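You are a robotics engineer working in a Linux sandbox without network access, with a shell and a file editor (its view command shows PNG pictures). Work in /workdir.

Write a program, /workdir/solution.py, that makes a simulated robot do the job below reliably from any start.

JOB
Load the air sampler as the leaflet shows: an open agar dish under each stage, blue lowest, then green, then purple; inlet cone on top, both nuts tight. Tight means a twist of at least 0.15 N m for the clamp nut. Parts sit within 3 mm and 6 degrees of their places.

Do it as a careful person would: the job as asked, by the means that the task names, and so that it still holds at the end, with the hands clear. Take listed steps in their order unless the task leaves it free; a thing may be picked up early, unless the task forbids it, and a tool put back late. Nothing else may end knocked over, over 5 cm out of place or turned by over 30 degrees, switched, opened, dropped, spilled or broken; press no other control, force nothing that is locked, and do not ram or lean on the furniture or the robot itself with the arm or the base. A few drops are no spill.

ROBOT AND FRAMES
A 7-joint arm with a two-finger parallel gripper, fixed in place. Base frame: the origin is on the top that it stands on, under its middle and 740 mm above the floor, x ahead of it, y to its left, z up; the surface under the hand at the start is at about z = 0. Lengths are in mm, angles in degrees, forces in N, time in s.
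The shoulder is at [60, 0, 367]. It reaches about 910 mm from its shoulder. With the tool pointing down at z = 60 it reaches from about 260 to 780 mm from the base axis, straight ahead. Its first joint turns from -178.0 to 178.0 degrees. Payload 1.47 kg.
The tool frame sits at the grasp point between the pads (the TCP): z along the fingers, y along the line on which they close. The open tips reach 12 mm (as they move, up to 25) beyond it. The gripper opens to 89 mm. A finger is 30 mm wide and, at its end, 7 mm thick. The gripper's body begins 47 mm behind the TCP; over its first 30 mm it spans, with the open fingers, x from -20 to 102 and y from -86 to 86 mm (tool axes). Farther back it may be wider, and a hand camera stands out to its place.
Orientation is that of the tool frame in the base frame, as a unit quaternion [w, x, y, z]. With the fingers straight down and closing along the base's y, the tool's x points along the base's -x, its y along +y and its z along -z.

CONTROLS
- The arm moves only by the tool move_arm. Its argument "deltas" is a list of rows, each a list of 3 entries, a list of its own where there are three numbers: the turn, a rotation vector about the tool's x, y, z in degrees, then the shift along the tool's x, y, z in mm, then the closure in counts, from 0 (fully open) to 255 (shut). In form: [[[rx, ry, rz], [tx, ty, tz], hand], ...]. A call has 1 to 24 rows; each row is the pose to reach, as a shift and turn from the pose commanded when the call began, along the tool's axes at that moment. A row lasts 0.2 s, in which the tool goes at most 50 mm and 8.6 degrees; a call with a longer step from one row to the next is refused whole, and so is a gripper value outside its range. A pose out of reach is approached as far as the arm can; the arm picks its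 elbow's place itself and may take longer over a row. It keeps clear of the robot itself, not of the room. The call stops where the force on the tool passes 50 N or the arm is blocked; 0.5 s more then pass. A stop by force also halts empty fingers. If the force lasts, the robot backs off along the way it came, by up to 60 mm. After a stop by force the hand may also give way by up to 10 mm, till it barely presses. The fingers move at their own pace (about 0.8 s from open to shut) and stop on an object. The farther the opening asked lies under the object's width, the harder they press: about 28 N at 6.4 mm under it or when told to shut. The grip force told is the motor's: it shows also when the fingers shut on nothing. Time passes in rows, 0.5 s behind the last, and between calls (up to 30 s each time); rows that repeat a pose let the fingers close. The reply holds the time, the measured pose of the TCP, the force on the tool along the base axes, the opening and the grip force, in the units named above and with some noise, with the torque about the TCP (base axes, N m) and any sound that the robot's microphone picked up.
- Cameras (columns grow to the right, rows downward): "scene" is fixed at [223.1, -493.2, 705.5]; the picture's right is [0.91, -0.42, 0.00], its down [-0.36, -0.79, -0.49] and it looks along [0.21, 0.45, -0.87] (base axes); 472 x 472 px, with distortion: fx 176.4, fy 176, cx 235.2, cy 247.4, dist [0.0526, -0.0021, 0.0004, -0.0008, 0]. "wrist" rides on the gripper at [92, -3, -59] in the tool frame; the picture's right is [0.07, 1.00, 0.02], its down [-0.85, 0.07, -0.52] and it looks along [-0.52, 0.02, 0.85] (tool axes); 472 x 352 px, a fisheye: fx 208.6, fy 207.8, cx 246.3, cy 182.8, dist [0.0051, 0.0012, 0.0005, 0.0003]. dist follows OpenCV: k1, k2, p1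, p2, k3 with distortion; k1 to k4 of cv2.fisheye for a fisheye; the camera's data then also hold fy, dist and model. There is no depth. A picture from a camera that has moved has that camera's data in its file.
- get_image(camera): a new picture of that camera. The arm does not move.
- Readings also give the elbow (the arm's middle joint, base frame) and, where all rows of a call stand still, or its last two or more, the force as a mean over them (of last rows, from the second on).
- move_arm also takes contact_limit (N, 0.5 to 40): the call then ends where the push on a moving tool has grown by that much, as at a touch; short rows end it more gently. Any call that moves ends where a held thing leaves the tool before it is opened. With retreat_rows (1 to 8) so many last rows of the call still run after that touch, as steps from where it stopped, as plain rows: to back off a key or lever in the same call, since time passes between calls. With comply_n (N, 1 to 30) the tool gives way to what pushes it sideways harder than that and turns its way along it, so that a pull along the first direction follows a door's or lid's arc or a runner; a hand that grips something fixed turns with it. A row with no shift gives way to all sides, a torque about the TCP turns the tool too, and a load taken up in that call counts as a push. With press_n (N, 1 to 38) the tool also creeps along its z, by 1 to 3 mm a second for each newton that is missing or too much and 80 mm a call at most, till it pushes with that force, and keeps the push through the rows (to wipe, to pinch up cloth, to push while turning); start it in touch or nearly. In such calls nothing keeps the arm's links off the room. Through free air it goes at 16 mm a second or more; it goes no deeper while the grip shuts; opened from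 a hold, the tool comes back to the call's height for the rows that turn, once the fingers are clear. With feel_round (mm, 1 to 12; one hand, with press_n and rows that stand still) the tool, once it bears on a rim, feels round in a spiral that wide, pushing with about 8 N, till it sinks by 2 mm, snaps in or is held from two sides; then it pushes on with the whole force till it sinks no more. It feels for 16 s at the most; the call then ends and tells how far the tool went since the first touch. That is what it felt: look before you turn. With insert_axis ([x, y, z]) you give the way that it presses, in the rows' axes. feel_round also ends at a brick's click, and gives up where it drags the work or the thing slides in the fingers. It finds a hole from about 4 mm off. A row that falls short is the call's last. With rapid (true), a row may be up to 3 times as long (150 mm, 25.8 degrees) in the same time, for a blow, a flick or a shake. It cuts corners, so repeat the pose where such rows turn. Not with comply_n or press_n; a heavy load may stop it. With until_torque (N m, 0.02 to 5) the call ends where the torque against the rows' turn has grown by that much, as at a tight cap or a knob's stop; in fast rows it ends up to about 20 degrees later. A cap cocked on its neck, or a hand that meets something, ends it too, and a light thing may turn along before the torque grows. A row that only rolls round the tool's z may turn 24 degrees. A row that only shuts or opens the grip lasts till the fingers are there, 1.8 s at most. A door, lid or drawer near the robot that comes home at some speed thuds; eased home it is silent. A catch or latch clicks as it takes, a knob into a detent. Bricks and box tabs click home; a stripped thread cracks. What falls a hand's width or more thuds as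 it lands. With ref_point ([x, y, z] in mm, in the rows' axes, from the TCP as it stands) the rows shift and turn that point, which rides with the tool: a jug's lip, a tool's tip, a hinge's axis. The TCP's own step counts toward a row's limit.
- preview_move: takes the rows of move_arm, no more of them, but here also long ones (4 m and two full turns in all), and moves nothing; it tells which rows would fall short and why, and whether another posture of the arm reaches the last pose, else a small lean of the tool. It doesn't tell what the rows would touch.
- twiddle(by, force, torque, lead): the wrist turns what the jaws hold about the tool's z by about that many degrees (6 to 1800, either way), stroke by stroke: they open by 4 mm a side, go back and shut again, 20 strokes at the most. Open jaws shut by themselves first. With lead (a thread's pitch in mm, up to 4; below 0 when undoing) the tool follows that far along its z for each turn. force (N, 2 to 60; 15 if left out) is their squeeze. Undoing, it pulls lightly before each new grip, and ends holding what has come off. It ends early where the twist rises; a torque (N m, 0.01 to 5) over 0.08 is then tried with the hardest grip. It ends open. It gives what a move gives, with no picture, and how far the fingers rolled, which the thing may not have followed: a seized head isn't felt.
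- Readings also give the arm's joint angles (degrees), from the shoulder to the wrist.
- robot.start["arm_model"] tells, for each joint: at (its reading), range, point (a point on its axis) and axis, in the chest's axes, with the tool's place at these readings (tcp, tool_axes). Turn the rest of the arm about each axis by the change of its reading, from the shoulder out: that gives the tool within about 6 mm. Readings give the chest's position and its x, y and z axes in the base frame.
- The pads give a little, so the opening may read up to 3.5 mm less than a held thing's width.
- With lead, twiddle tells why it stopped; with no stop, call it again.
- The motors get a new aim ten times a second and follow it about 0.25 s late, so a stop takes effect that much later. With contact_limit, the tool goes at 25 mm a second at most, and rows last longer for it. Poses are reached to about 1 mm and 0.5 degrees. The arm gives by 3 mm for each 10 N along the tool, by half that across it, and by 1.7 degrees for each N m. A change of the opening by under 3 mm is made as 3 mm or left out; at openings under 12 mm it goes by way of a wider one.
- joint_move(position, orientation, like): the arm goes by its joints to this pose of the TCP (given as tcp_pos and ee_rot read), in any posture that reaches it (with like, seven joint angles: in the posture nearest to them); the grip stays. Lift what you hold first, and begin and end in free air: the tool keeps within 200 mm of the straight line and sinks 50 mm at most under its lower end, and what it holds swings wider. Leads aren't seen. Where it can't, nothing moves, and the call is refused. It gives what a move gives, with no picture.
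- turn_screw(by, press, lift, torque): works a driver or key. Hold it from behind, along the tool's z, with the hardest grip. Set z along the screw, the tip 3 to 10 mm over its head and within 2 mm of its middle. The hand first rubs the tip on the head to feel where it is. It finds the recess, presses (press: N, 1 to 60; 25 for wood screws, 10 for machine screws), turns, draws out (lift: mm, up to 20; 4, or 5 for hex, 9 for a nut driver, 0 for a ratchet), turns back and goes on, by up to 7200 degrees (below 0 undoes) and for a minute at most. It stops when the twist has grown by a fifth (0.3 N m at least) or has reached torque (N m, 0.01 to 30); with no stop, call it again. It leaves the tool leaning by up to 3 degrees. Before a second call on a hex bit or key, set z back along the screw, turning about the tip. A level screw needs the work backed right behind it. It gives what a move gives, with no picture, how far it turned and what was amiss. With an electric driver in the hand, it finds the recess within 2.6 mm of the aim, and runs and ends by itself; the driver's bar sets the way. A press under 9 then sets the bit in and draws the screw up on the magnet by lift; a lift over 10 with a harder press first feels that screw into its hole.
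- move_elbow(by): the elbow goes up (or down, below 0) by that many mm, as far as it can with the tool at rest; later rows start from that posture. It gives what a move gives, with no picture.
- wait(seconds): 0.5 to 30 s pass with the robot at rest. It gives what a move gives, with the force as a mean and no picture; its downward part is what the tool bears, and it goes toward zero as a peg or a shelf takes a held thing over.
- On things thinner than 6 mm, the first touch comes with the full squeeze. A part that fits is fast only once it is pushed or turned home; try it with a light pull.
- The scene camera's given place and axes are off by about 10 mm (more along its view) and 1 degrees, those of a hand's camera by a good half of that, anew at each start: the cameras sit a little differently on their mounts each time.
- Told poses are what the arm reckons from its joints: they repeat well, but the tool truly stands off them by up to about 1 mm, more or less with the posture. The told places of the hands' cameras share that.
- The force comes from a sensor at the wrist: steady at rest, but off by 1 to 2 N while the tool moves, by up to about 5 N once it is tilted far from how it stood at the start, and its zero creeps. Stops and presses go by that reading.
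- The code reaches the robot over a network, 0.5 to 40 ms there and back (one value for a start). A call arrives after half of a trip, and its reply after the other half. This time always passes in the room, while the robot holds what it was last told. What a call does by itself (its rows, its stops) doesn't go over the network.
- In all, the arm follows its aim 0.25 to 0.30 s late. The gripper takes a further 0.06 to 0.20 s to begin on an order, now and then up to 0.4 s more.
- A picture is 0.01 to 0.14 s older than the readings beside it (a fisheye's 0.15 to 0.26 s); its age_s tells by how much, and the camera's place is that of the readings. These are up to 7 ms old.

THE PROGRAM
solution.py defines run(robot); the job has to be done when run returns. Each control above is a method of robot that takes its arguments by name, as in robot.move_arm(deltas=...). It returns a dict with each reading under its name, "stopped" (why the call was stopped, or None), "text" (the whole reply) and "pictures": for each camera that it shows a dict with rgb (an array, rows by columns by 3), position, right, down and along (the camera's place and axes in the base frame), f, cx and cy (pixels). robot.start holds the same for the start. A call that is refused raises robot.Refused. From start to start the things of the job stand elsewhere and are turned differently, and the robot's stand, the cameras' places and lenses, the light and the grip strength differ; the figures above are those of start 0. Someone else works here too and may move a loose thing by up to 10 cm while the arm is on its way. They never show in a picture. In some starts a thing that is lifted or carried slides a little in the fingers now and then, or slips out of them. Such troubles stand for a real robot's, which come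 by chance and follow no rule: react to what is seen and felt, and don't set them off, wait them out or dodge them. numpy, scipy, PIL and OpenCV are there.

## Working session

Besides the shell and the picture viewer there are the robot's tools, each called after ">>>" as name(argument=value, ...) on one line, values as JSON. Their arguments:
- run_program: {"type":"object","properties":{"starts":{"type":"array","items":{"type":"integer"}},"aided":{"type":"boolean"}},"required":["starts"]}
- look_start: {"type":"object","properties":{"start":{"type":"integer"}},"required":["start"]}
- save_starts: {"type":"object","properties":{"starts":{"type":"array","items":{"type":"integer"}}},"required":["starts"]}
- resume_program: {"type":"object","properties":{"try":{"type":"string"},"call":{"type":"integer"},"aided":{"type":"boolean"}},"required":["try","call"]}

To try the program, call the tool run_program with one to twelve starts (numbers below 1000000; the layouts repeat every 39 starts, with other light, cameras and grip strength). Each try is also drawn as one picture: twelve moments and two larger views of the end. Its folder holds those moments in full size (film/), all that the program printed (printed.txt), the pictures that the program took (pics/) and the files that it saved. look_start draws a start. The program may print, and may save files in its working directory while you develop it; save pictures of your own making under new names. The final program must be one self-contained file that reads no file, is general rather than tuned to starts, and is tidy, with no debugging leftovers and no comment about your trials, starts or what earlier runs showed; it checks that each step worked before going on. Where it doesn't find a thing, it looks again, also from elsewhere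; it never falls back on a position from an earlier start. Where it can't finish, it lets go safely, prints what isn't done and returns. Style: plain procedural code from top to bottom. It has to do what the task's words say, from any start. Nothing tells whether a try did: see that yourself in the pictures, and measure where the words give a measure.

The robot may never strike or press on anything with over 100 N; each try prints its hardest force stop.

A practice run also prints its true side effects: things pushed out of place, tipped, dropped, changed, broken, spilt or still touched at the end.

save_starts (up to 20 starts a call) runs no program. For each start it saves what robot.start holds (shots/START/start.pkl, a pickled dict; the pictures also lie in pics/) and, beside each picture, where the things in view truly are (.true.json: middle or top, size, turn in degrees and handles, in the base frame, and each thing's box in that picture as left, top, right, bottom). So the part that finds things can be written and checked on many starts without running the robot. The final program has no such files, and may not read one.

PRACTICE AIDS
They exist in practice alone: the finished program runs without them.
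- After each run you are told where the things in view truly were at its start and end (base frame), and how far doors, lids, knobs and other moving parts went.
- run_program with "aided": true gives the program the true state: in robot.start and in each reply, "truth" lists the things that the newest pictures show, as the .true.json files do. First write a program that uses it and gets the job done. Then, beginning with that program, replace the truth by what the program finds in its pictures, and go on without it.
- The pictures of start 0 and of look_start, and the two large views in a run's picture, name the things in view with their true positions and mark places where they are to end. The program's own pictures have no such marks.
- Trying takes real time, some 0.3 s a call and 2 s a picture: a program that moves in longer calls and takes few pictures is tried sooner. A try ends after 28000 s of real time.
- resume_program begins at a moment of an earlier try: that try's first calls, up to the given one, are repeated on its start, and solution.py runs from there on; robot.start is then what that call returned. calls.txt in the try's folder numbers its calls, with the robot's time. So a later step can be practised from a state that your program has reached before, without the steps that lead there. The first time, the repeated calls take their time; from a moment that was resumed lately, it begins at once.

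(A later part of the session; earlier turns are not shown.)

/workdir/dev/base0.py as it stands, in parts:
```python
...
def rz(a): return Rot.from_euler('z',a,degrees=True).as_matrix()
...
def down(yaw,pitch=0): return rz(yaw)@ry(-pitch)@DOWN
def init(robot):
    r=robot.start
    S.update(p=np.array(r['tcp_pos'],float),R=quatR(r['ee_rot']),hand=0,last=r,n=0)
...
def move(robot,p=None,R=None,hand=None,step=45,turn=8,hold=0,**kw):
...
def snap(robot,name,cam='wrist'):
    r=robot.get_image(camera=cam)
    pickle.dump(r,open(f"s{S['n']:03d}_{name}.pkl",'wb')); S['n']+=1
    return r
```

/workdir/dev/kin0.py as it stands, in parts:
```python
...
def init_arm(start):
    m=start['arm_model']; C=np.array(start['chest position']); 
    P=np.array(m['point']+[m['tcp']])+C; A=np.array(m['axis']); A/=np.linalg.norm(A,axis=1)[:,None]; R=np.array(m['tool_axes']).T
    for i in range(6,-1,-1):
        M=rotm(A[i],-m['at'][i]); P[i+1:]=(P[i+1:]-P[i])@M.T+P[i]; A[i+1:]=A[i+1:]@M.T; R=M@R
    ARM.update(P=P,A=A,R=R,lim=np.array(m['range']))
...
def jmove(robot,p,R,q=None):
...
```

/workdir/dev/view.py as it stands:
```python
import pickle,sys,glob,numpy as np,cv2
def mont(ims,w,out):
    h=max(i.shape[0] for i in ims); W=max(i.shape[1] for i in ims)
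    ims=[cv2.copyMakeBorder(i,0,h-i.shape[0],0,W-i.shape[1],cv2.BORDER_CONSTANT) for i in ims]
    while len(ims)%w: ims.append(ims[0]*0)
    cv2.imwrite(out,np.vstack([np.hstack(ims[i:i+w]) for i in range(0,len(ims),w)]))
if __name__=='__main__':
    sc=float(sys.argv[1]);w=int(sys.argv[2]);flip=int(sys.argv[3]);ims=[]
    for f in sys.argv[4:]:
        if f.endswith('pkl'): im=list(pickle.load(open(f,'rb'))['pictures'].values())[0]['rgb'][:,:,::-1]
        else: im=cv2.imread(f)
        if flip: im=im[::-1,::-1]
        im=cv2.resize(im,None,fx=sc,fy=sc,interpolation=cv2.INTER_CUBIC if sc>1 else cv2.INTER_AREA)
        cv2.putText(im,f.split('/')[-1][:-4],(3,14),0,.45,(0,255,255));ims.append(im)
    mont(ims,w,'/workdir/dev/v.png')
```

View /workdir/dev/v1.png

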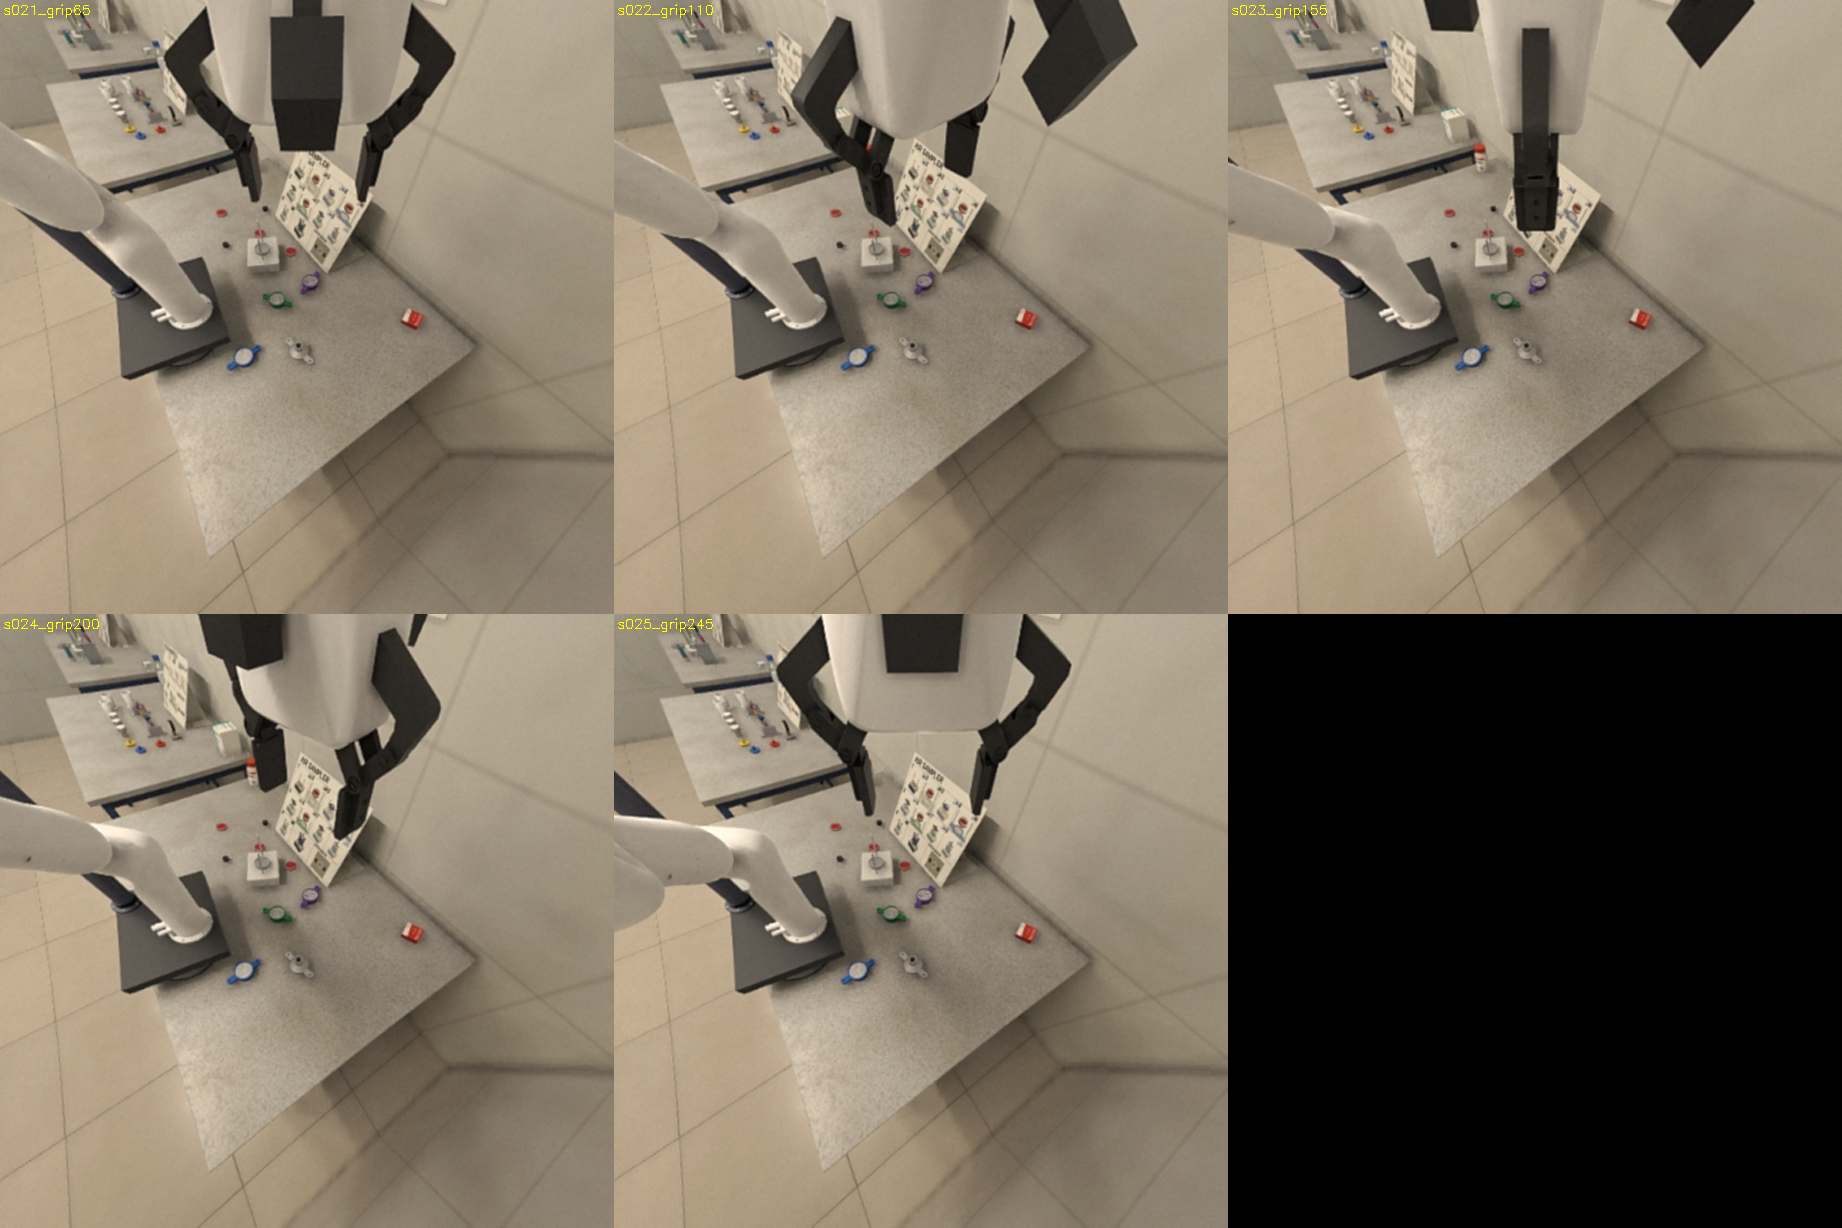

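View /workdir/dev/v.png

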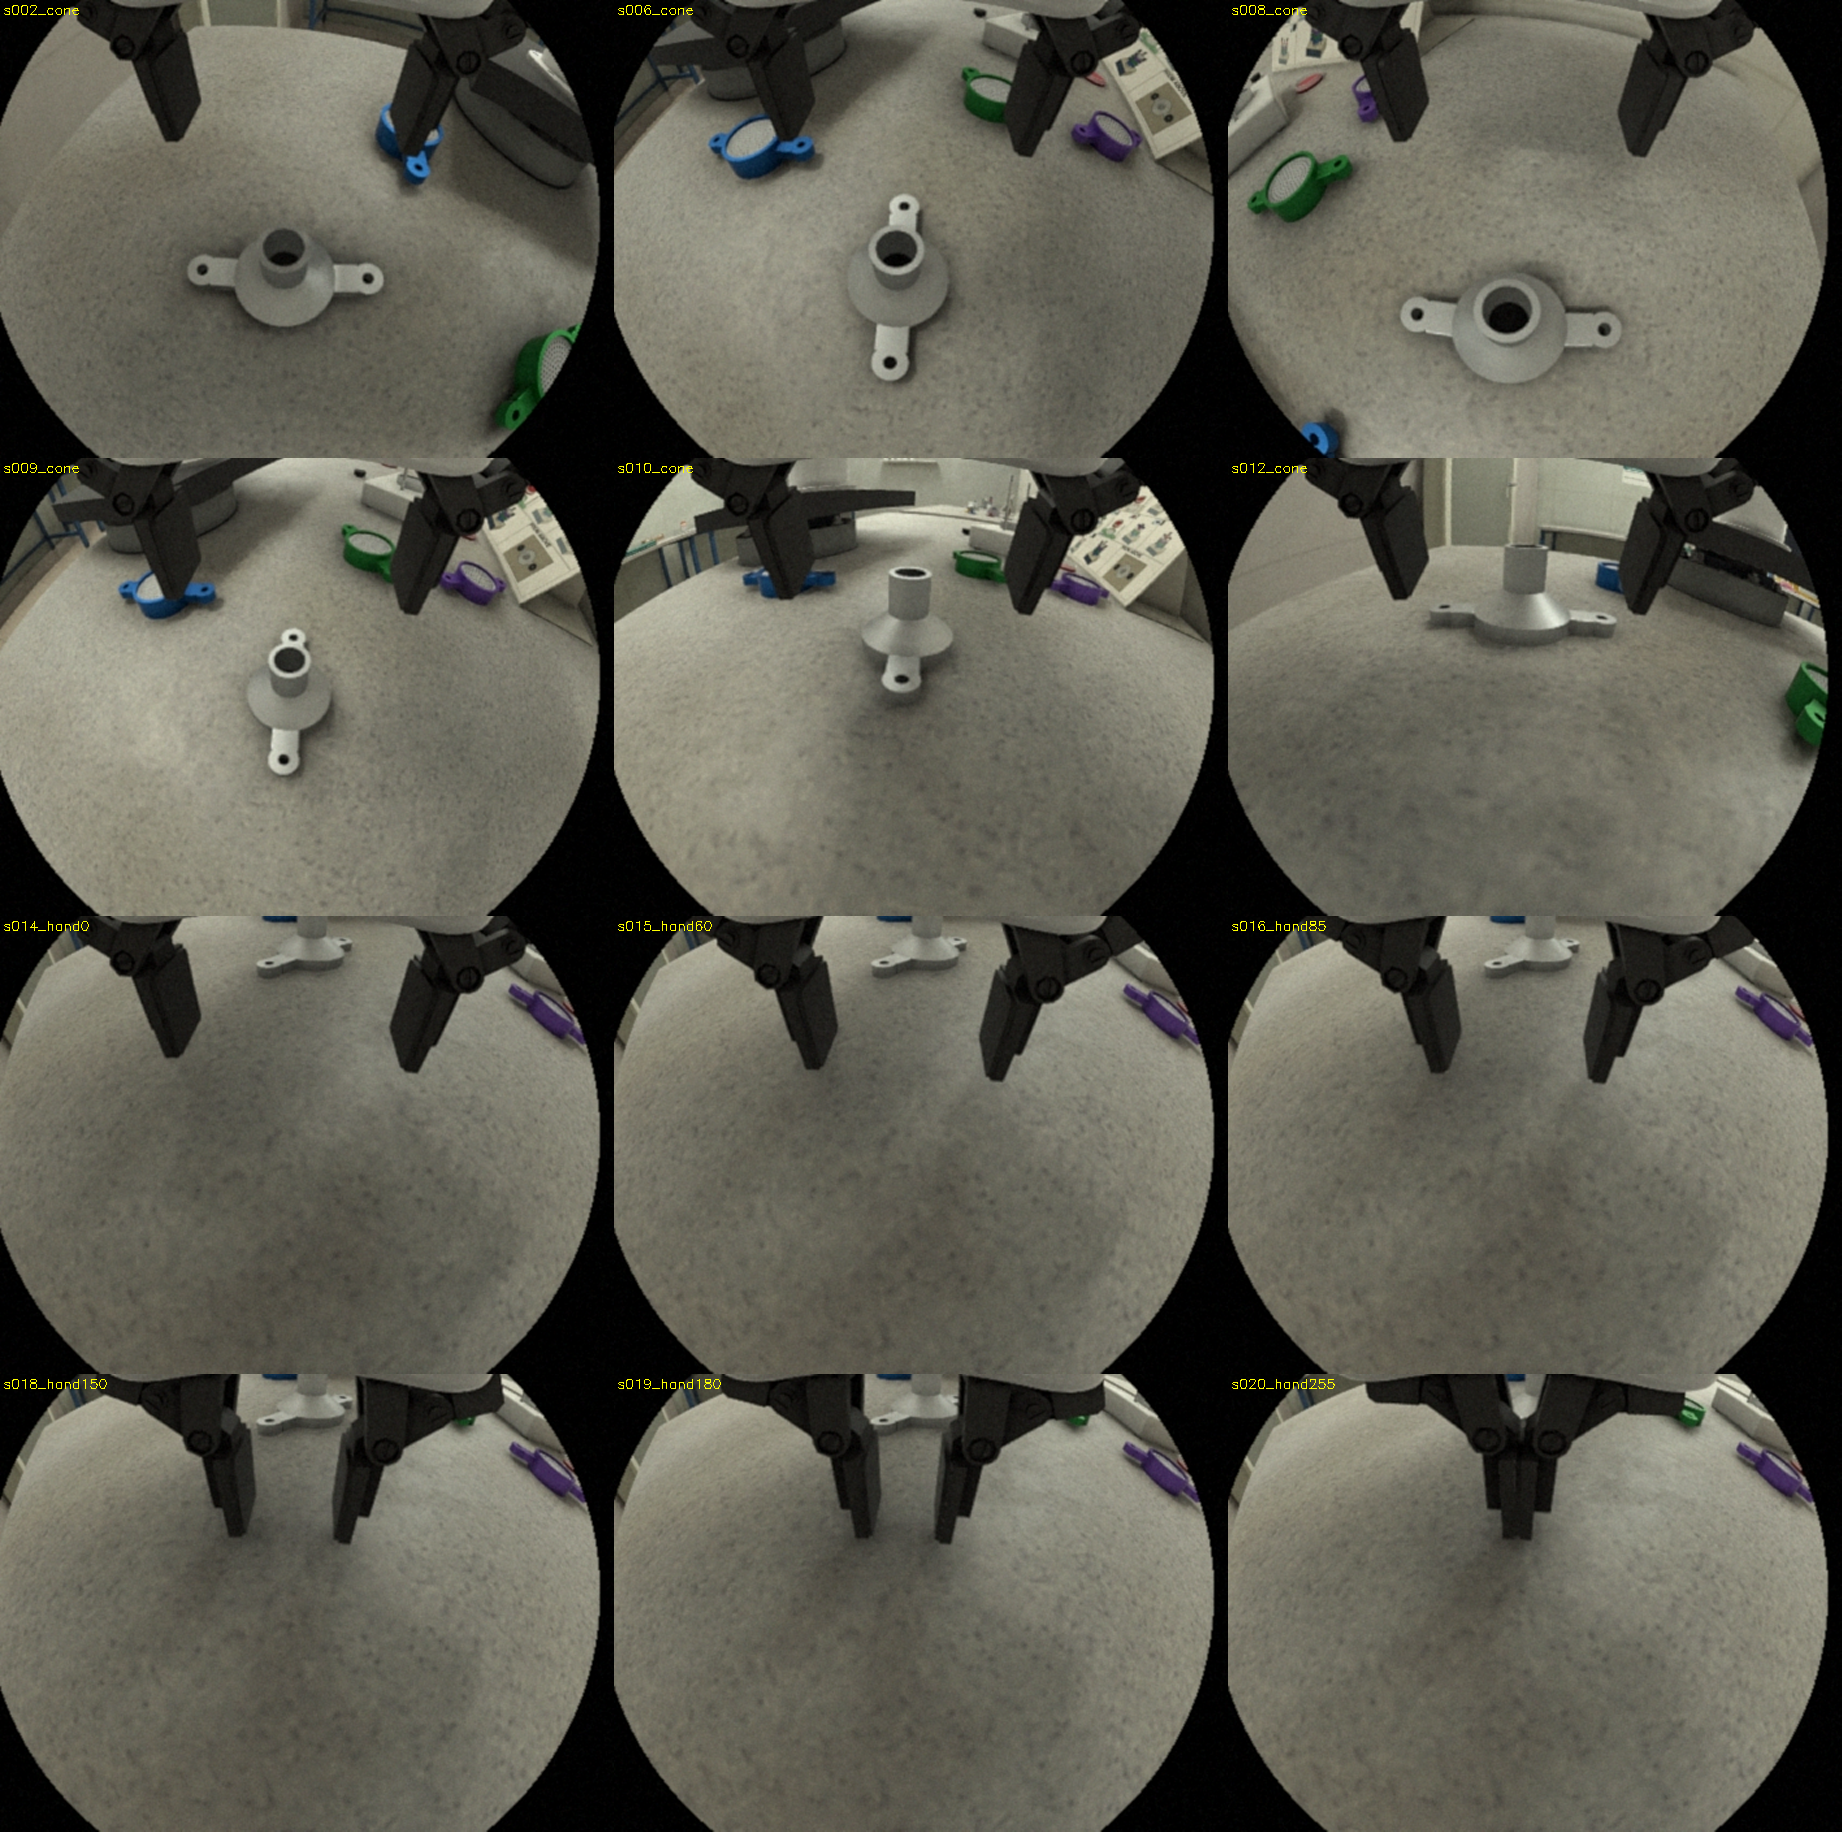

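```bash
cd /workdir; R=runs/004_start0; ls $R/*.pkl | tail -38 | xargs -n1 basename | tr '\n' ' '; python3 dev/view.py 1.3 3 1 $R/s0{26,27,28,29,30,31,32,33,37}*.pkl; cp dev/v.png dev/v1.png;  python3 dev/view.py 1.3 3 1 $R/s0{40,41,44,48,49,52,56,58,60}*.pkl
```

```text
s023_grip155.pkl s024_grip200.pkl s025_grip245.pkl s026_pump.pkl s027_pump.pkl s028_pump.pkl s029_pump.pkl s030_pump.pkl s031_pump.pkl s032_pump.pkl s033_pump.pkl s034_pump.pkl s035_pump.pkl s036_pump.pkl s037_pump.pkl s038_pump.pkl s039_pump.pkl s040_nut.pkl s041_nut.pkl s042_nut.pkl s043_nut.pkl s044_nut.pkl s045_nut.pkl s046_nut.pkl s047_nut.pkl s048_dish.pkl s049_dish.pkl s050_dish.pkl s051_dish.pkl s052_dish.pkl s053_dish.pkl s054_dish.pkl s055_dish.pkl s056_base.pkl s057_base.pkl s058_base.pkl s059_base.pkl s060_base.pkl 
```

View /workdir/dev/v1.png

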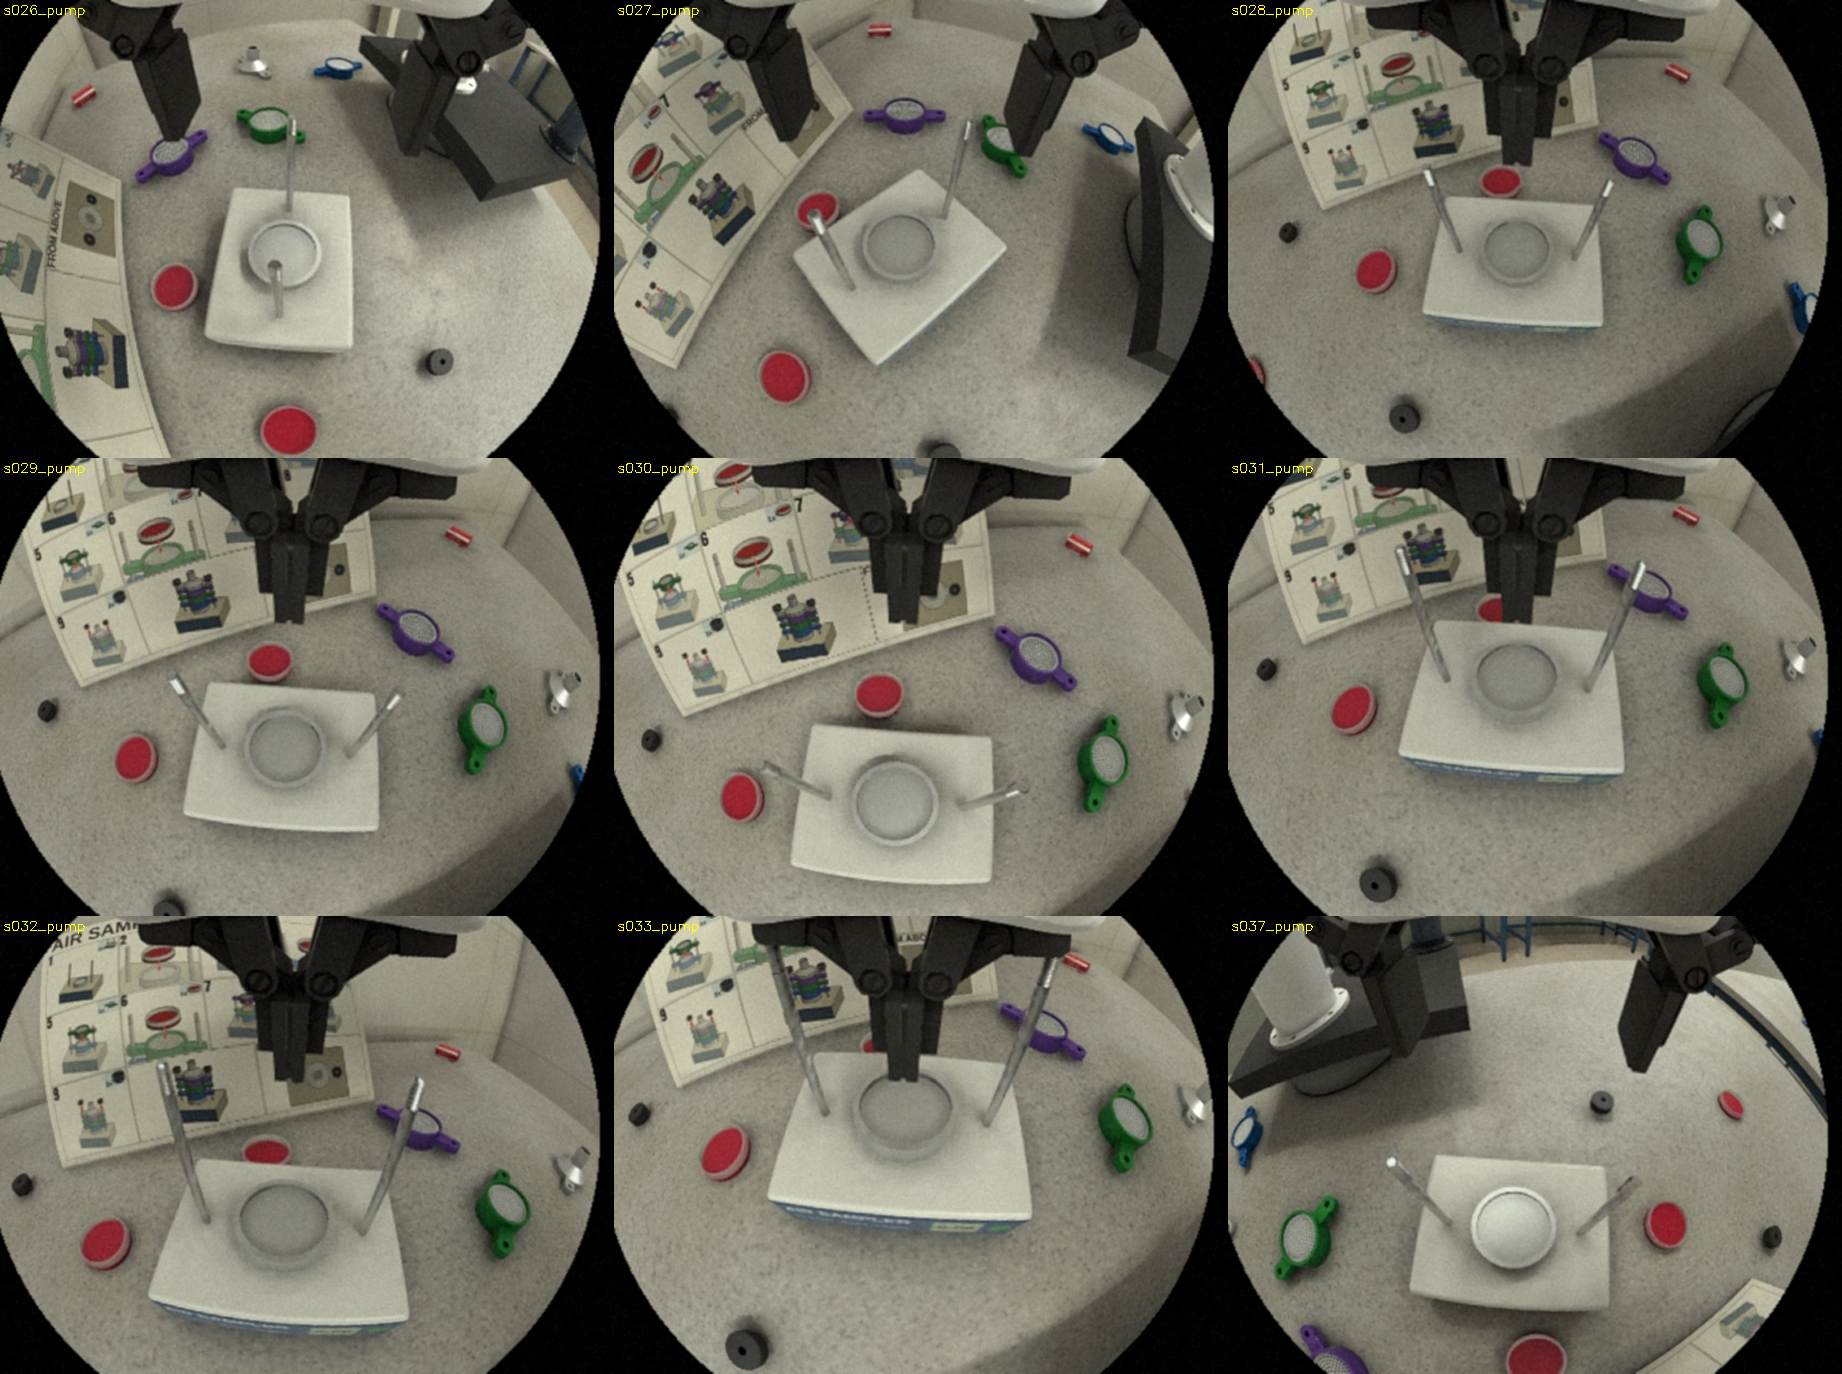

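View /workdir/dev/v.png

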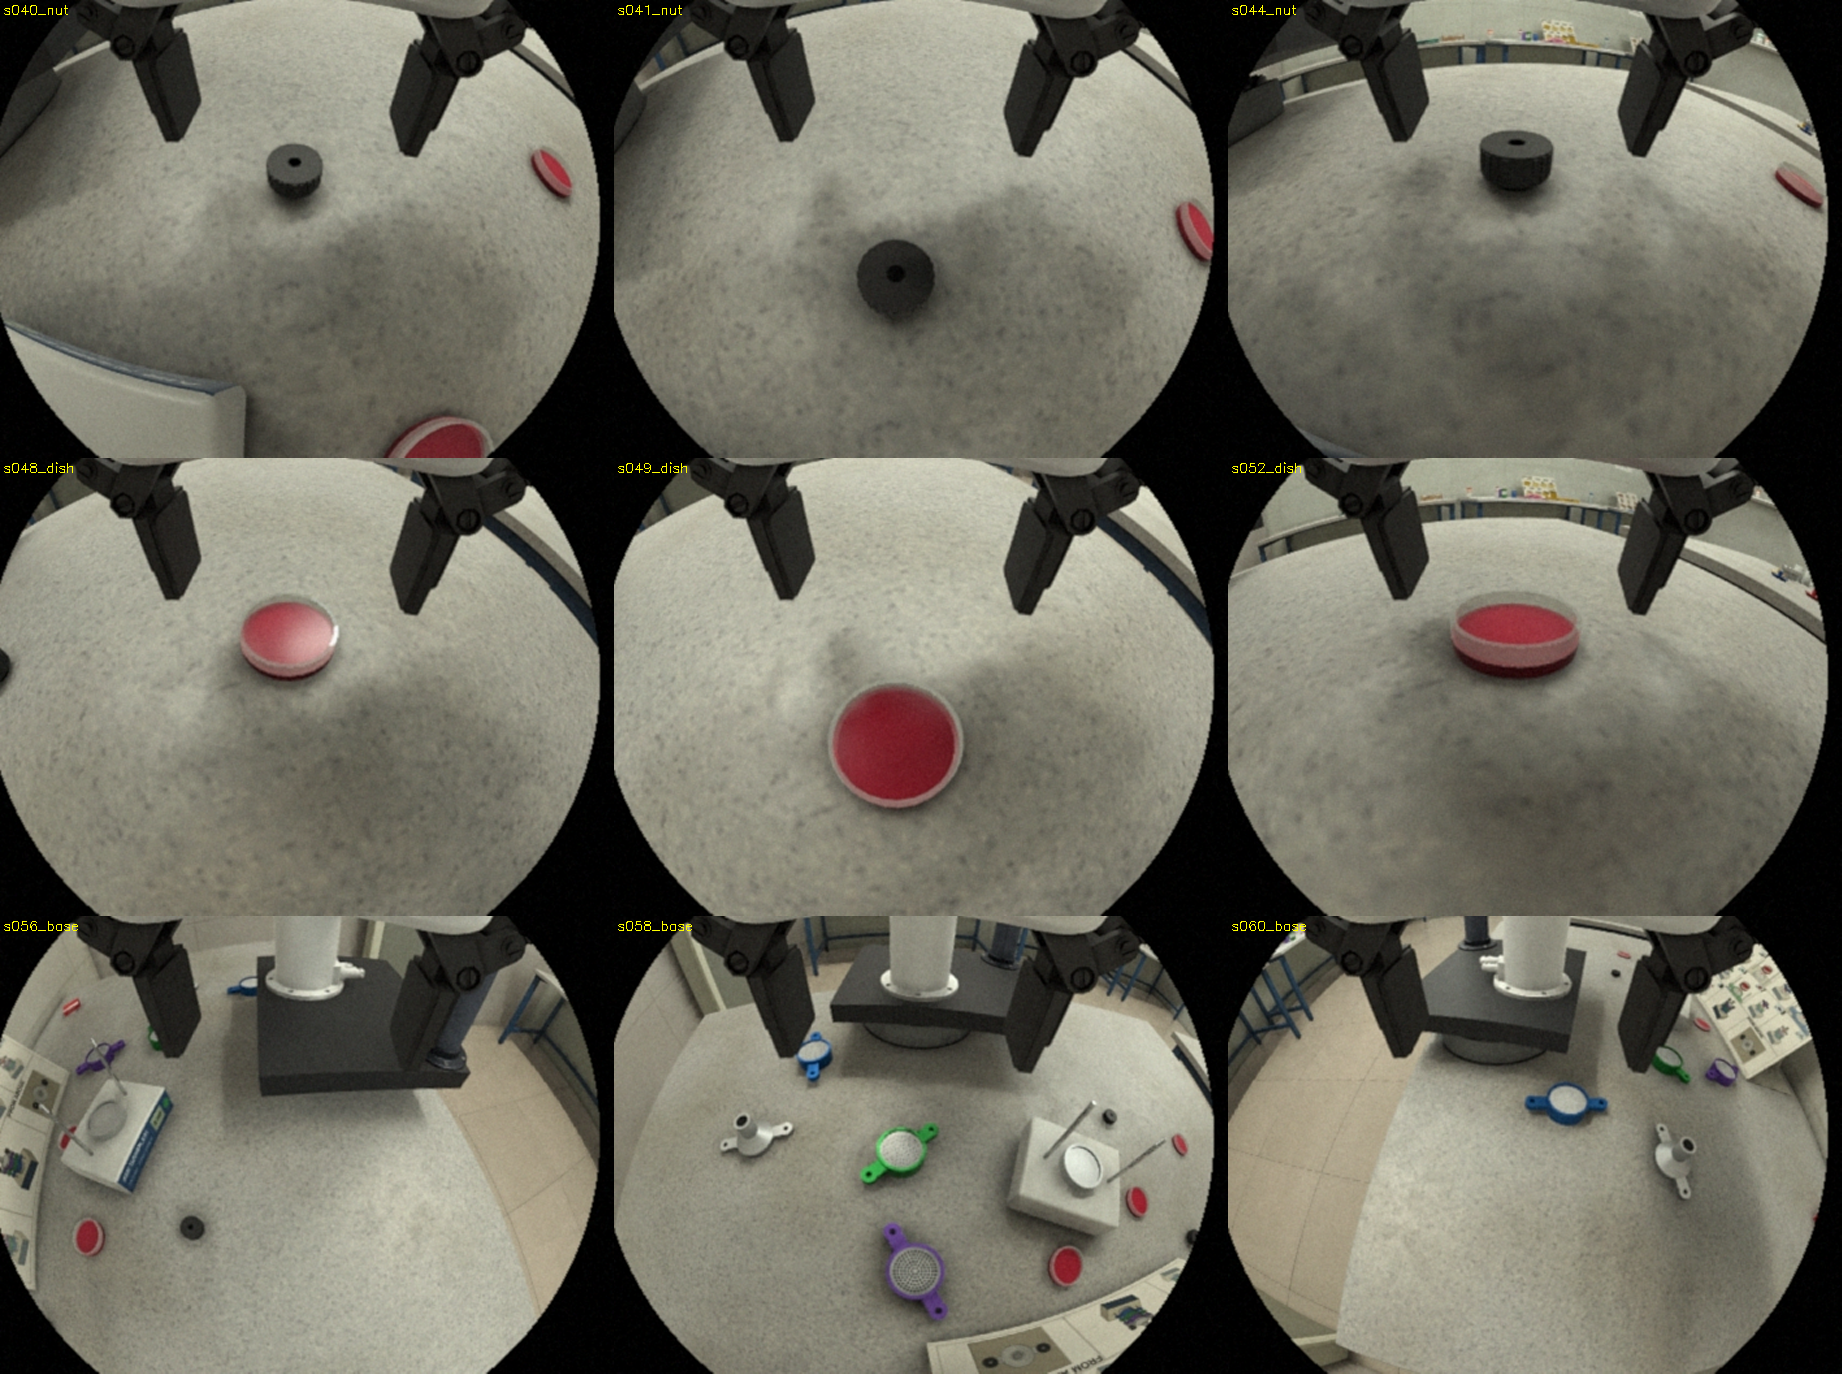

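```bash
cd /workdir; cat > dev/vis0.py <<'E'
import numpy as np, cv2, pickle, glob, sys
from scipy.spatial.transform import Rotation as Rot
from scipy.optimize import least_squares
np.set_printoptions(suppress=True,precision=3,linewidth=170)
def quatR(q): return Rot.from_quat([q[1],q[2],q[3],q[0]]).as_matrix()
CAL={'fix':np.zeros(6)}
def load(f):
    r=pickle.load(open(f,'rb')); p=r['pictures']['wrist']
    A=Rot.from_matrix(np.column_stack([p['right'],p['down'],p['along']])).as_matrix()
    return dict(rgb=p['rgb'],pos=np.array(p['position'],float),axes=A,f=np.array([p['f'],p['fy']]),c=np.array([p['cx'],p['cy']]),dist=np.array(p['dist']),tcp=np.array(r.get('tcp_pos',[0,0,0])),r=r,name=f.split('/')[-1][:-4],own=np.zeros(6))
def campose(v,fix=None):
    fix=(CAL['fix'] if fix is None else fix)+v['own']
    return v['pos']+v['axes']@fix[:3], v['axes']@Rot.from_rotvec(fix[3:6],degrees=True).as_matrix()
def project(v,P,fix=None):
    p,R=campose(v,fix); Q=(P-p)@R; r=np.hypot(Q[...,0],Q[...,1])+1e-9; t=np.arctan2(r,Q[...,2]); t2=t*t; k=v['dist']
    return Q[...,:2]*(t*(1+t2*(k[0]+t2*(k[1]+t2*(k[2]+t2*k[3]))))/r)[...,None]*v['f']+v['c']
def rays(v,uv,fix=None):
    p,R=campose(v,fix); m=(np.asarray(uv,float)-v['c'])/v['f']; d=np.linalg.norm(m,axis=-1)+1e-9; t=d.copy(); k=v['dist']
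    for _ in range(8):
        t2=t*t; t=d/(1+t2*(k[0]+t2*(k[1]+t2*(k[2]+t2*k[3]))))
    return p,np.concatenate([m*(np.sin(t)/d)[...,None],np.cos(t)[...,None]],-1)@R.T
def onplane(v,uv,z,fix=None):
    p,d=rays(v,uv,fix); return p+d*((z-p[2])/d[...,2])[...,None]
def ortho(v,c,half,res,z,img=None):
    g=np.arange(-half,half+1e-6,res); X,Y=np.meshgrid(g+c[0],g+c[1]); P=np.stack([X,Y,X*0+z],-1)
    uv=project(v,P).astype(np.float32)
    p,R=campose(v); D=P-p; D/=np.linalg.norm(D,axis=-1,keepdims=True)
    ok=(D@R[:,2]>np.cos(1.0))&(uv[...,1]>2)&(uv[...,1]<v['c'][1]+40)&(uv[...,0]>2)&(uv[...,0]<469)&(D[...,2]<-.55)
    return cv2.remap(v['rgb'] if img is None else img,uv[...,0],uv[...,1],cv2.INTER_CUBIC),ok,P
def speck(v):
    g=np.log(v['rgb'].astype(np.float32).mean(2)+8); return g
def matches(a,b,z,search):
    ca,cb=onplane(a,a['c']-[0,50],z),onplane(b,b['c']-[0,50],z); c=(ca+cb)/2
    res=max(a['pos'][2]-z,b['pos'][2]-z)/230
    out=[];I=[]
    for v in (a,b):
        im,ok,P=ortho(v,c,220*res,res,z,speck(v)); im=cv2.GaussianBlur(im,(0,0),.9)-cv2.GaussianBlur(im,(0,0),4); I.append((im,ok))
    s=int(search/res)+2; h=18
    for i in range(h+s,440-h-s,30):
        for j in range(h+s,440-h-s,30):
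            if not(I[0][1][i-h:i+h+1,j-h:j+h+1].all() and I[1][1][i-h:i+h+1,j-h:j+h+1].all()): continue
            T=I[0][0][i-h:i+h+1,j-h:j+h+1]
            if np.abs(T).max()>.16: continue
            m=cv2.matchTemplate(I[1][0][i-h-s:i+h+s+1,j-h-s:j+h+s+1],T,cv2.TM_CCOEFF_NORMED)
            _,mx,_,(x,y)=cv2.minMaxLoc(m)
            if mx<.45 or x in(0,2*s) or y in(0,2*s): continue
            dx=(m[y,x-1]-m[y,x+1])/(2*(m[y,x-1]+m[y,x+1]-2*mx)); dy=(m[y-1,x]-m[y+1,x])/(2*(m[y-1,x]+m[y+1,x]-2*mx))
            out.append(np.r_[project(a,P[i,j]),project(b,P[i,j]+np.array([x+dx-s,y+dy-s,0])*res),mx])
    return np.array(out).reshape(-1,5)
E
cat > dev/cal1.py <<'E'
from vis0 import *
for pat in ('cone','pump','nut','dish'):
    V=[load(f) for f in sorted(glob.glob(f'../runs/004_start0/s*_{pat}.pkl'))]
    CAL['fix']=np.zeros(6); z=0
    for search in (15,3):
        M=[(a,b,matches(a,b,z,search)) for i,a in enumerate(V) for b in V[i+1:]]
        M=[m for m in M if len(m[2])>3]
        def res(x): return np.concatenate([(onplane(a,m[:,:2],x[6],x[:6])-onplane(b,m[:,2:4],x[6],x[:6]))[:,:2].ravel() for a,b,m in M])
        s=least_squares(res,np.r_[CAL['fix'],z],loss='soft_l1',f_scale=.3); CAL['fix']=s.x[:6]; z=s.x[6]
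        print(pat,len(M),len(s.fun)//2,s.x,np.median(np.abs(s.fun)),np.median(np.concatenate([m[2][:,4] for m in M])))
    print('  tool-frame shift',np.array([[0.067,0.998,0.017],[-.849,.066,-.524],[-.524,.02,.852]]).T@s.x[:3])
    f0,c0=V[0]['f'].copy(),V[0]['c'].copy()
    def res2(x):
        for v in V: v['f']=f0+x[7];v['c']=c0+x[8:10]
        return res(x)
    s2=least_squares(res2,np.r_[s.x,0,0,0],loss='soft_l1',f_scale=.3); print('  intr',s2.x,np.median(np.abs(s2.fun)))
    for v in V: v['f']=f0;v['c']=c0
    def res3(x):
        for i,v in enumerate(V): v['own']=x[7+6*i:13+6*i]
        return np.r_[res(x),(x[7:].reshape(-1,6)/[.3,.3,.3,.06,.06,.06]).ravel()*.15]
    s3=least_squares(res3,np.r_[s.x,np.zeros(6*len(V))],loss='soft_l1',f_scale=.3,max_nfev=8); print('  own',s3.x[:7],np.median(np.abs(s3.fun)),s3.x[7:].reshape(-1,6).std(0))
    res3(s3.x)
    pickle.dump((V,s3.x[:7]),open(f'cal_{pat}.pkl','wb'))
print(V[0]['r'].keys())
E
cd dev; time python3 cal1.py
```

```text
cone 87 3171 [-0.957  1.286 -2.281  0.331 -0.56   0.011  0.575] 0.6672444335696639 0.7581281065940857
cone 87 3424 [-1.08   1.375 -2.263  0.349 -0.522  0.007  0.641] 0.6601779328401847 0.7536137104034424
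  tool-frame shift [-0.054 -1.032 -2.667]
  intr [-0.694  1.453 -3.069  0.257  0.425  0.099  0.561  0.928  3.804  0.435] 0.6530663989270664
  own [-1.931  1.013 -1.908  0.225 -0.198 -0.185  0.429] 0.09480152711446976 [0.416 0.403 0.346 0.131 0.165 0.273]
pump 91 2207 [-1.734  3.169 -6.07   0.259 -0.197 -0.107  4.014] 1.0072194011849263 0.7371535897254944
pump 90 2161 [-1.846  3.072 -6.175  0.262 -0.197 -0.051  3.453] 0.8801630473368647 0.7395254373550415
  tool-frame shift [ 0.504 -1.763 -6.902]
  intr [-2.556  2.487 -4.214  0.56  -0.771 -0.119  3.328 -1.382 -2.49  -1.373] 0.8645105589506201
  own [-1.83   3.237 -6.025  0.34  -0.215 -0.186  3.419] 0.20925103887135776 [0.049 0.081 0.391 0.169 0.171 0.209]
nut 28 1150 [-3.459  0.204 -3.335  0.016  0.099 -0.225 -0.137] 0.8315176527447079 0.7422670722007751
nut 28 1244 [-3.448  0.125 -3.213  0.022  0.092 -0.264 -0.325] 0.8454343905927146 0.7335095405578613
  tool-frame shift [ 1.346 -3.498 -2.861]
  intr [-3.548  0.026 -3.858  0.461 -0.52  -0.332 -0.303  0.918 -2.383 -1.65 ] 0.8326193712444763
  own [-2.888  0.253 -2.157 -0.002 -0.051 -0.097 -0.3  ] 0.08953195530392577 [0.307 0.809 1.247 0.361 0.184 0.101]
dish 28 1181 [-2.088  1.934 -0.406  0.676 -0.573  0.932  0.48 ] 0.9637928314354838 0.7703278064727783
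dish 28 1258 [-2.023  2.113 -0.439  0.709 -0.56   0.885  0.551] 0.9440195712646471 0.7626437544822693
  tool-frame shift [-1.7   -1.888 -1.516]
  intr [-2.366  2.829 -1.41  -0.566 -1.458  0.927  0.646  1.376 -3.611  5.351] 0.9458820213081651
  own [-1.772  1.796  0.752  0.186 -0.093 -0.219  0.844] 0.07382117005255395 [0.545 0.583 0.891 0.171 0.133 0.129]
dict_keys(['stopped', 'text', 'taken', 'pictures'])
real	0m47.105s
user	0m51.059s
sys	0m4.598s
```

```bash
cd /workdir; sed -i "s/    r=robot.get_image(camera=cam)/    w=robot.wait(seconds=0.5); r=robot.get_image(camera=cam); r.update({k:x for k,x in w.items() if k not in r})/" dev/base0.py; cat dev/base0.py dev/kin0.py > solution.py; cat >> solution.py <<'E'
def run(robot):
    init(robot); init_arm(robot.start)
    move(robot,[420,0,400])
    jmove(robot,[400,-150,380],down(150))
    c=np.array([319,-217,25.])
    for yaw,pitch,back,z in ((150,0,0,200),(150,-25,-20,130),(200,0,-40,100),(250,0,-40,100),(290,0,-40,100),(200,0,-40,100),(111,0,-40,100),(60,0,-40,100),(21,0,-70,90),(111,0,0,120),(111,20,50,70),(150,20,50,70),(201,25,50,50),(150,0,0,150)):
        p=c-rz(yaw)@[back,0,0]; p[2]=z
        move(robot,p,down(yaw,pitch)); snap(robot,'cone')
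    c=np.array([450,-300,100.])
    for d in ([20,0,0],[-20,0,0],[0,20,0],[0,-20,0],[0,0,20],[0,0,-20]):
        move(robot,c+d,down(150)); snap(robot,'back'); move(robot,c); snap(robot,'back')
    move(robot,[400,-100,250],down(150))
    c=np.array([325,-6,25.])
    for yaw,pitch,back,z in ((134,0,0,150),(134,0,-60,55),(134,0,0,50),(224,0,0,50),(224,0,-60,55),(224,0,0,50),(134,0,0,50),(44,0,0,50),(44,25,20,45),(44,30,50,35),(44,0,0,200)):
        p=c-rz(yaw)@[back,0,0]; p[2]=z
        move(robot,p,down(yaw,pitch)); snap(robot,'stage')
    move(robot,[400,-100,380],down(200))
    jmove(robot,[352,216,330],down(252))
    c=np.array([352,216,0.])
    for yaw,pitch,back,z in ((252,0,0,200),(297,0,0,190),(342,0,0,200),(342,0,-40,190),(342,0,-80,190),(342,0,0,150),(342,20,-20,170),(342,0,0,120),(342,0,-40,130),(342,0,-60,140),(342,0,0,200),(252,0,0,250),(162,0,0,220),(162,0,-50,190),(117,0,-30,190),(72,0,0,190)):
        p=c-rz(yaw)@[back,0,0]; p[2]=z
        move(robot,p,down(yaw,pitch),hand=255 if yaw==342 else 0); snap(robot,'pump')
    for c,n in (([229,350],'nut'),([268,570],'dish')):
        move(robot,[c[0],c[1],220],down(160))
        for yaw,pitch,back,z in ((160,0,0,50),(160,0,-60,45),(160,-20,-30,45),(160,0,0,50),(160,20,-10,30),(160,0,0,50),(250,0,-60,45),(160,0,0,150)):
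            p=np.r_[c,0]-rz(yaw)@[back,0,0]; p[2]=z
            move(robot,p,down(yaw,pitch)); snap(robot,n)
    move(robot,[300,300,400],down(180))
    sc=robot.start['pictures']['scene']; 
    g=sc['position']+sc['along']*150-sc['down']*90
    jmove(robot,g+[40,90,-110],down(155))
    for yaw,h in ((155,0),(65,0),(65,85),(65,180),(245,85),(335,85)):
        move(robot,g+[30,60,-90],down(yaw),hand=h); snap(robot,f'grip{yaw}','scene')
    print(' '*3000)
E
```

```text
(no output)
```

>>> run_program(starts=[0], aided=true)

```text
start 0: the program ran to its end; ended at 228 s after 234 calls; force stops 0; side effects: none; picture: runs/005_start0/film.png
truly, at the start (base frame, mm): blood agar dish middle [466.0, 207.0, 6.0], turned -144.0 degrees; fine sieve stage middle [153.0, -168.0, 12.0], turned 15.0 degrees; blood agar dish middle [268.0, 570.0, 6.0], turned -140.0 degrees; medium sieve stage middle [325.0, -6.0, 12.0], turned 134.0 degrees; blood agar dish middle [384.0, 365.0, 6.0], turned -75.0 degrees; coarse sieve stage middle [467.0, 19.0, 12.0], turned 33.0 degrees; inlet cone middle [319.0, -217.0, 25.0], turned 111.0 degrees; clamp nut middle [461.0, 508.0, 8.0], turned 85.0 degrees; clamp nut middle [229.0, 350.0, 8.0], turned -16.0 degrees; sampler pump middle [352.0, 216.0, 78.0], turned -108.0 degrees; leaflet middle [614.0, 259.0, 132.0], turned -82.0 degrees
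truly, at the end (base frame, mm): blood agar dish middle [466.0, 207.0, 6.0], turned -144.0 degrees; fine sieve stage middle [153.0, -168.0, 12.0], turned 15.0 degrees; blood agar dish middle [313.0, 494.0, 6.0], turned -140.0 degrees; medium sieve stage middle [325.0, -6.0, 12.0], turned 134.0 degrees; blood agar dish middle [384.0, 365.0, 6.0], turned -75.0 degrees; coarse sieve stage middle [467.0, 19.0, 12.0], turned 33.0 degrees; inlet cone middle [319.0, -217.0, 25.0], turned 111.0 degrees; clamp nut middle [461.0, 508.0, 8.0], turned 85.0 degrees; clamp nut middle [229.0, 350.0, 8.0], turned -16.0 degrees
```

```bash
cd /workdir/dev; sed -i "s/004_start0/005_start0/; s/('cone','pump','nut','dish')/('cone','back','stage','pump','nut','dish')/" cal1.py; time python3 cal1.py
```

```text
cone 87 3179 [-2.017  0.239 -1.002  0.179 -0.212 -0.168 -0.336] 0.17581735909064378 0.7673020362854004
cone 87 3394 [-2.009  0.273 -0.998  0.187 -0.213 -0.175 -0.316] 0.17108864141090407 0.7663015127182007
  tool-frame shift [ 0.156 -2.007 -1.028]
  intr [-1.948  0.214 -1.052  0.232 -0.074 -0.163 -0.36   0.081  0.556 -0.188] 0.17007962157843792
  own [-1.979  0.145  2.411  0.197 -0.122 -0.191 -0.051] 0.08538254985083427 [0.233 0.591 0.601 0.123 0.119 0.047]
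back 66 6373 [-290.228  205.23   -86.459    0.458    0.259   -0.294  184.581] 0.16278168935689763 0.7638177871704102Traceback (most recent call last):
  File "/workdir/dev/cal1.py", line 6, in <module>
    M=[(a,b,matches(a,b,z,search)) for i,a in enumerate(V) for b in V[i+1:]]
            ~~~~~~~^^^^^^^^^^^^^^
  File "/workdir/dev/vis0.py", line 43, in matches
    if np.abs(T).max()>.16: continue
       ~~~~~~~~~~~~~^^
    return umr_maximum(a, axis, None, out, keepdims, initial, where)
ValueError: zero-size array to reduction operation maximum which has no identity

real	0m23.617s
user	0m25.864s
sys	0m2.152s
```

```bash
cd /workdir/dev; cat > cal2.py <<'E'
from vis0 import *
from scipy.sparse import lil_matrix
for pat in ('cone','back','stage','pump','nut','dish'):
    V=[load(f) for f in sorted(glob.glob(f'../runs/005_start0/s*_{pat}.pkl'))]
    x0=np.array([-2,.27,-1,.19,-.21,-.17,0]); CAL['fix']=x0[:6]; z=0
    M=[(a,b,matches(a,b,z,3)) for i,a in enumerate(V) for b in V[i+1:]]
    M=[m for m in M if len(m[2])>3]
    def res(x): return np.concatenate([(onplane(a,m[:,:2],x[6],x[:6])-onplane(b,m[:,2:4],x[6],x[:6]))[:,:2].ravel() for a,b,m in M])
    print(pat,'rigid0',np.median(np.abs(res(x0))))
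    if pat=='back':
        for a,b,m in M[:11]: print(b['tcp'],np.median(onplane(a,m[:,:2],0)-onplane(b,m[:,2:4],0),0))
        continue
    s=least_squares(lambda x:np.r_[res(x),(x-x0)*.3],x0,loss='cauchy',f_scale=.3)
    print(pat,len(M),len(s.fun)//2,s.x,np.median(np.abs(s.fun)))
    def res3(x):
        for i,v in enumerate(V): v['own']=x[6*i:6+6*i]
        r=res(x0); r=r/np.sqrt(1+(r/.3)**2)
        return np.r_[r,(x.reshape(-1,6)/[.3,.3,.3,.06,.06,.06]).ravel()*.15]
    s3=least_squares(res3,np.zeros(6*len(V)),max_nfev=8); print('  own',np.median(np.abs(s3.fun)),s3.x.reshape(-1,6).std(0))
    res3(s3.x)
    pickle.dump((V,x0),open(f'cal_{pat}.pkl','wb'))
E
time python3 cal2.py
```

```text
cone rigid0 0.21591253349376416
cone 87 3387 [-2.001  0.306 -1.046  0.194 -0.216 -0.175 -0.297] 0.17276580104334016
  own 0.08234712291058963 [0.227 0.188 0.212 0.105 0.105 0.041]
back rigid0 0.1864909863574269
[ 450.6 -299.3  100.3] [0.252 0.218 0.   ]
[ 430.1 -299.6  100.3] [0.575 0.308 0.   ]
[ 450.1 -299.1   99.6] [0.026 0.068 0.   ]
[ 449.8 -280.4  100.1] [0.354 0.304 0.   ]
[ 450.  -299.8   99.9] [0.357 0.132 0.   ]
[ 449.6 -320.1  100. ] [0.191 0.035 0.   ]
[ 449.4 -299.7  100. ] [0.368 0.144 0.   ]
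[ 450.1 -299.7  119.5] [ 0.179 -0.081  0.   ]
[ 449.7 -299.7  100.2] [0.083 0.348 0.   ]
[ 450.  -299.7   79.9] [0.182 0.409 0.   ]
[ 450.1 -299.8   99.7] [0.001 0.34  0.   ]
stage rigid0 0.23815204154070102
stage 49 1840 [-2.474  0.142 -0.236  0.235 -0.055 -0.315 -0.847] 0.16835752045710706
  own 0.08204140927478659 [0.171 0.116 0.126 0.065 0.079 0.027]
pump rigid0 0.2407009614668283
pump 117 2482 [-1.772  0.89  -0.844  0.274 -0.198 -0.237  0.427] 0.18972415078121685
  own 0.11553769594894889 [0.256 0.223 0.152 0.032 0.048 0.022]
nut rigid0 0.16005686598595048
nut 28 1253 [-2.389  0.138 -0.864  0.186 -0.082 -0.275 -0.185] 0.1334200337723246
  own 0.0691945251884512 [0.106 0.107 0.138 0.049 0.044 0.019]
dish rigid0 0.16144946605641053
dish 27 1234 [-2.455  0.191 -0.761  0.145 -0.112 -0.447 -0.223] 0.10416165717822423
  own 0.0661629917313081 [0.082 0.101 0.115 0.033 0.064 0.021]
real	0m48.335s
user	0m52.389s
sys	0m3.583s
```

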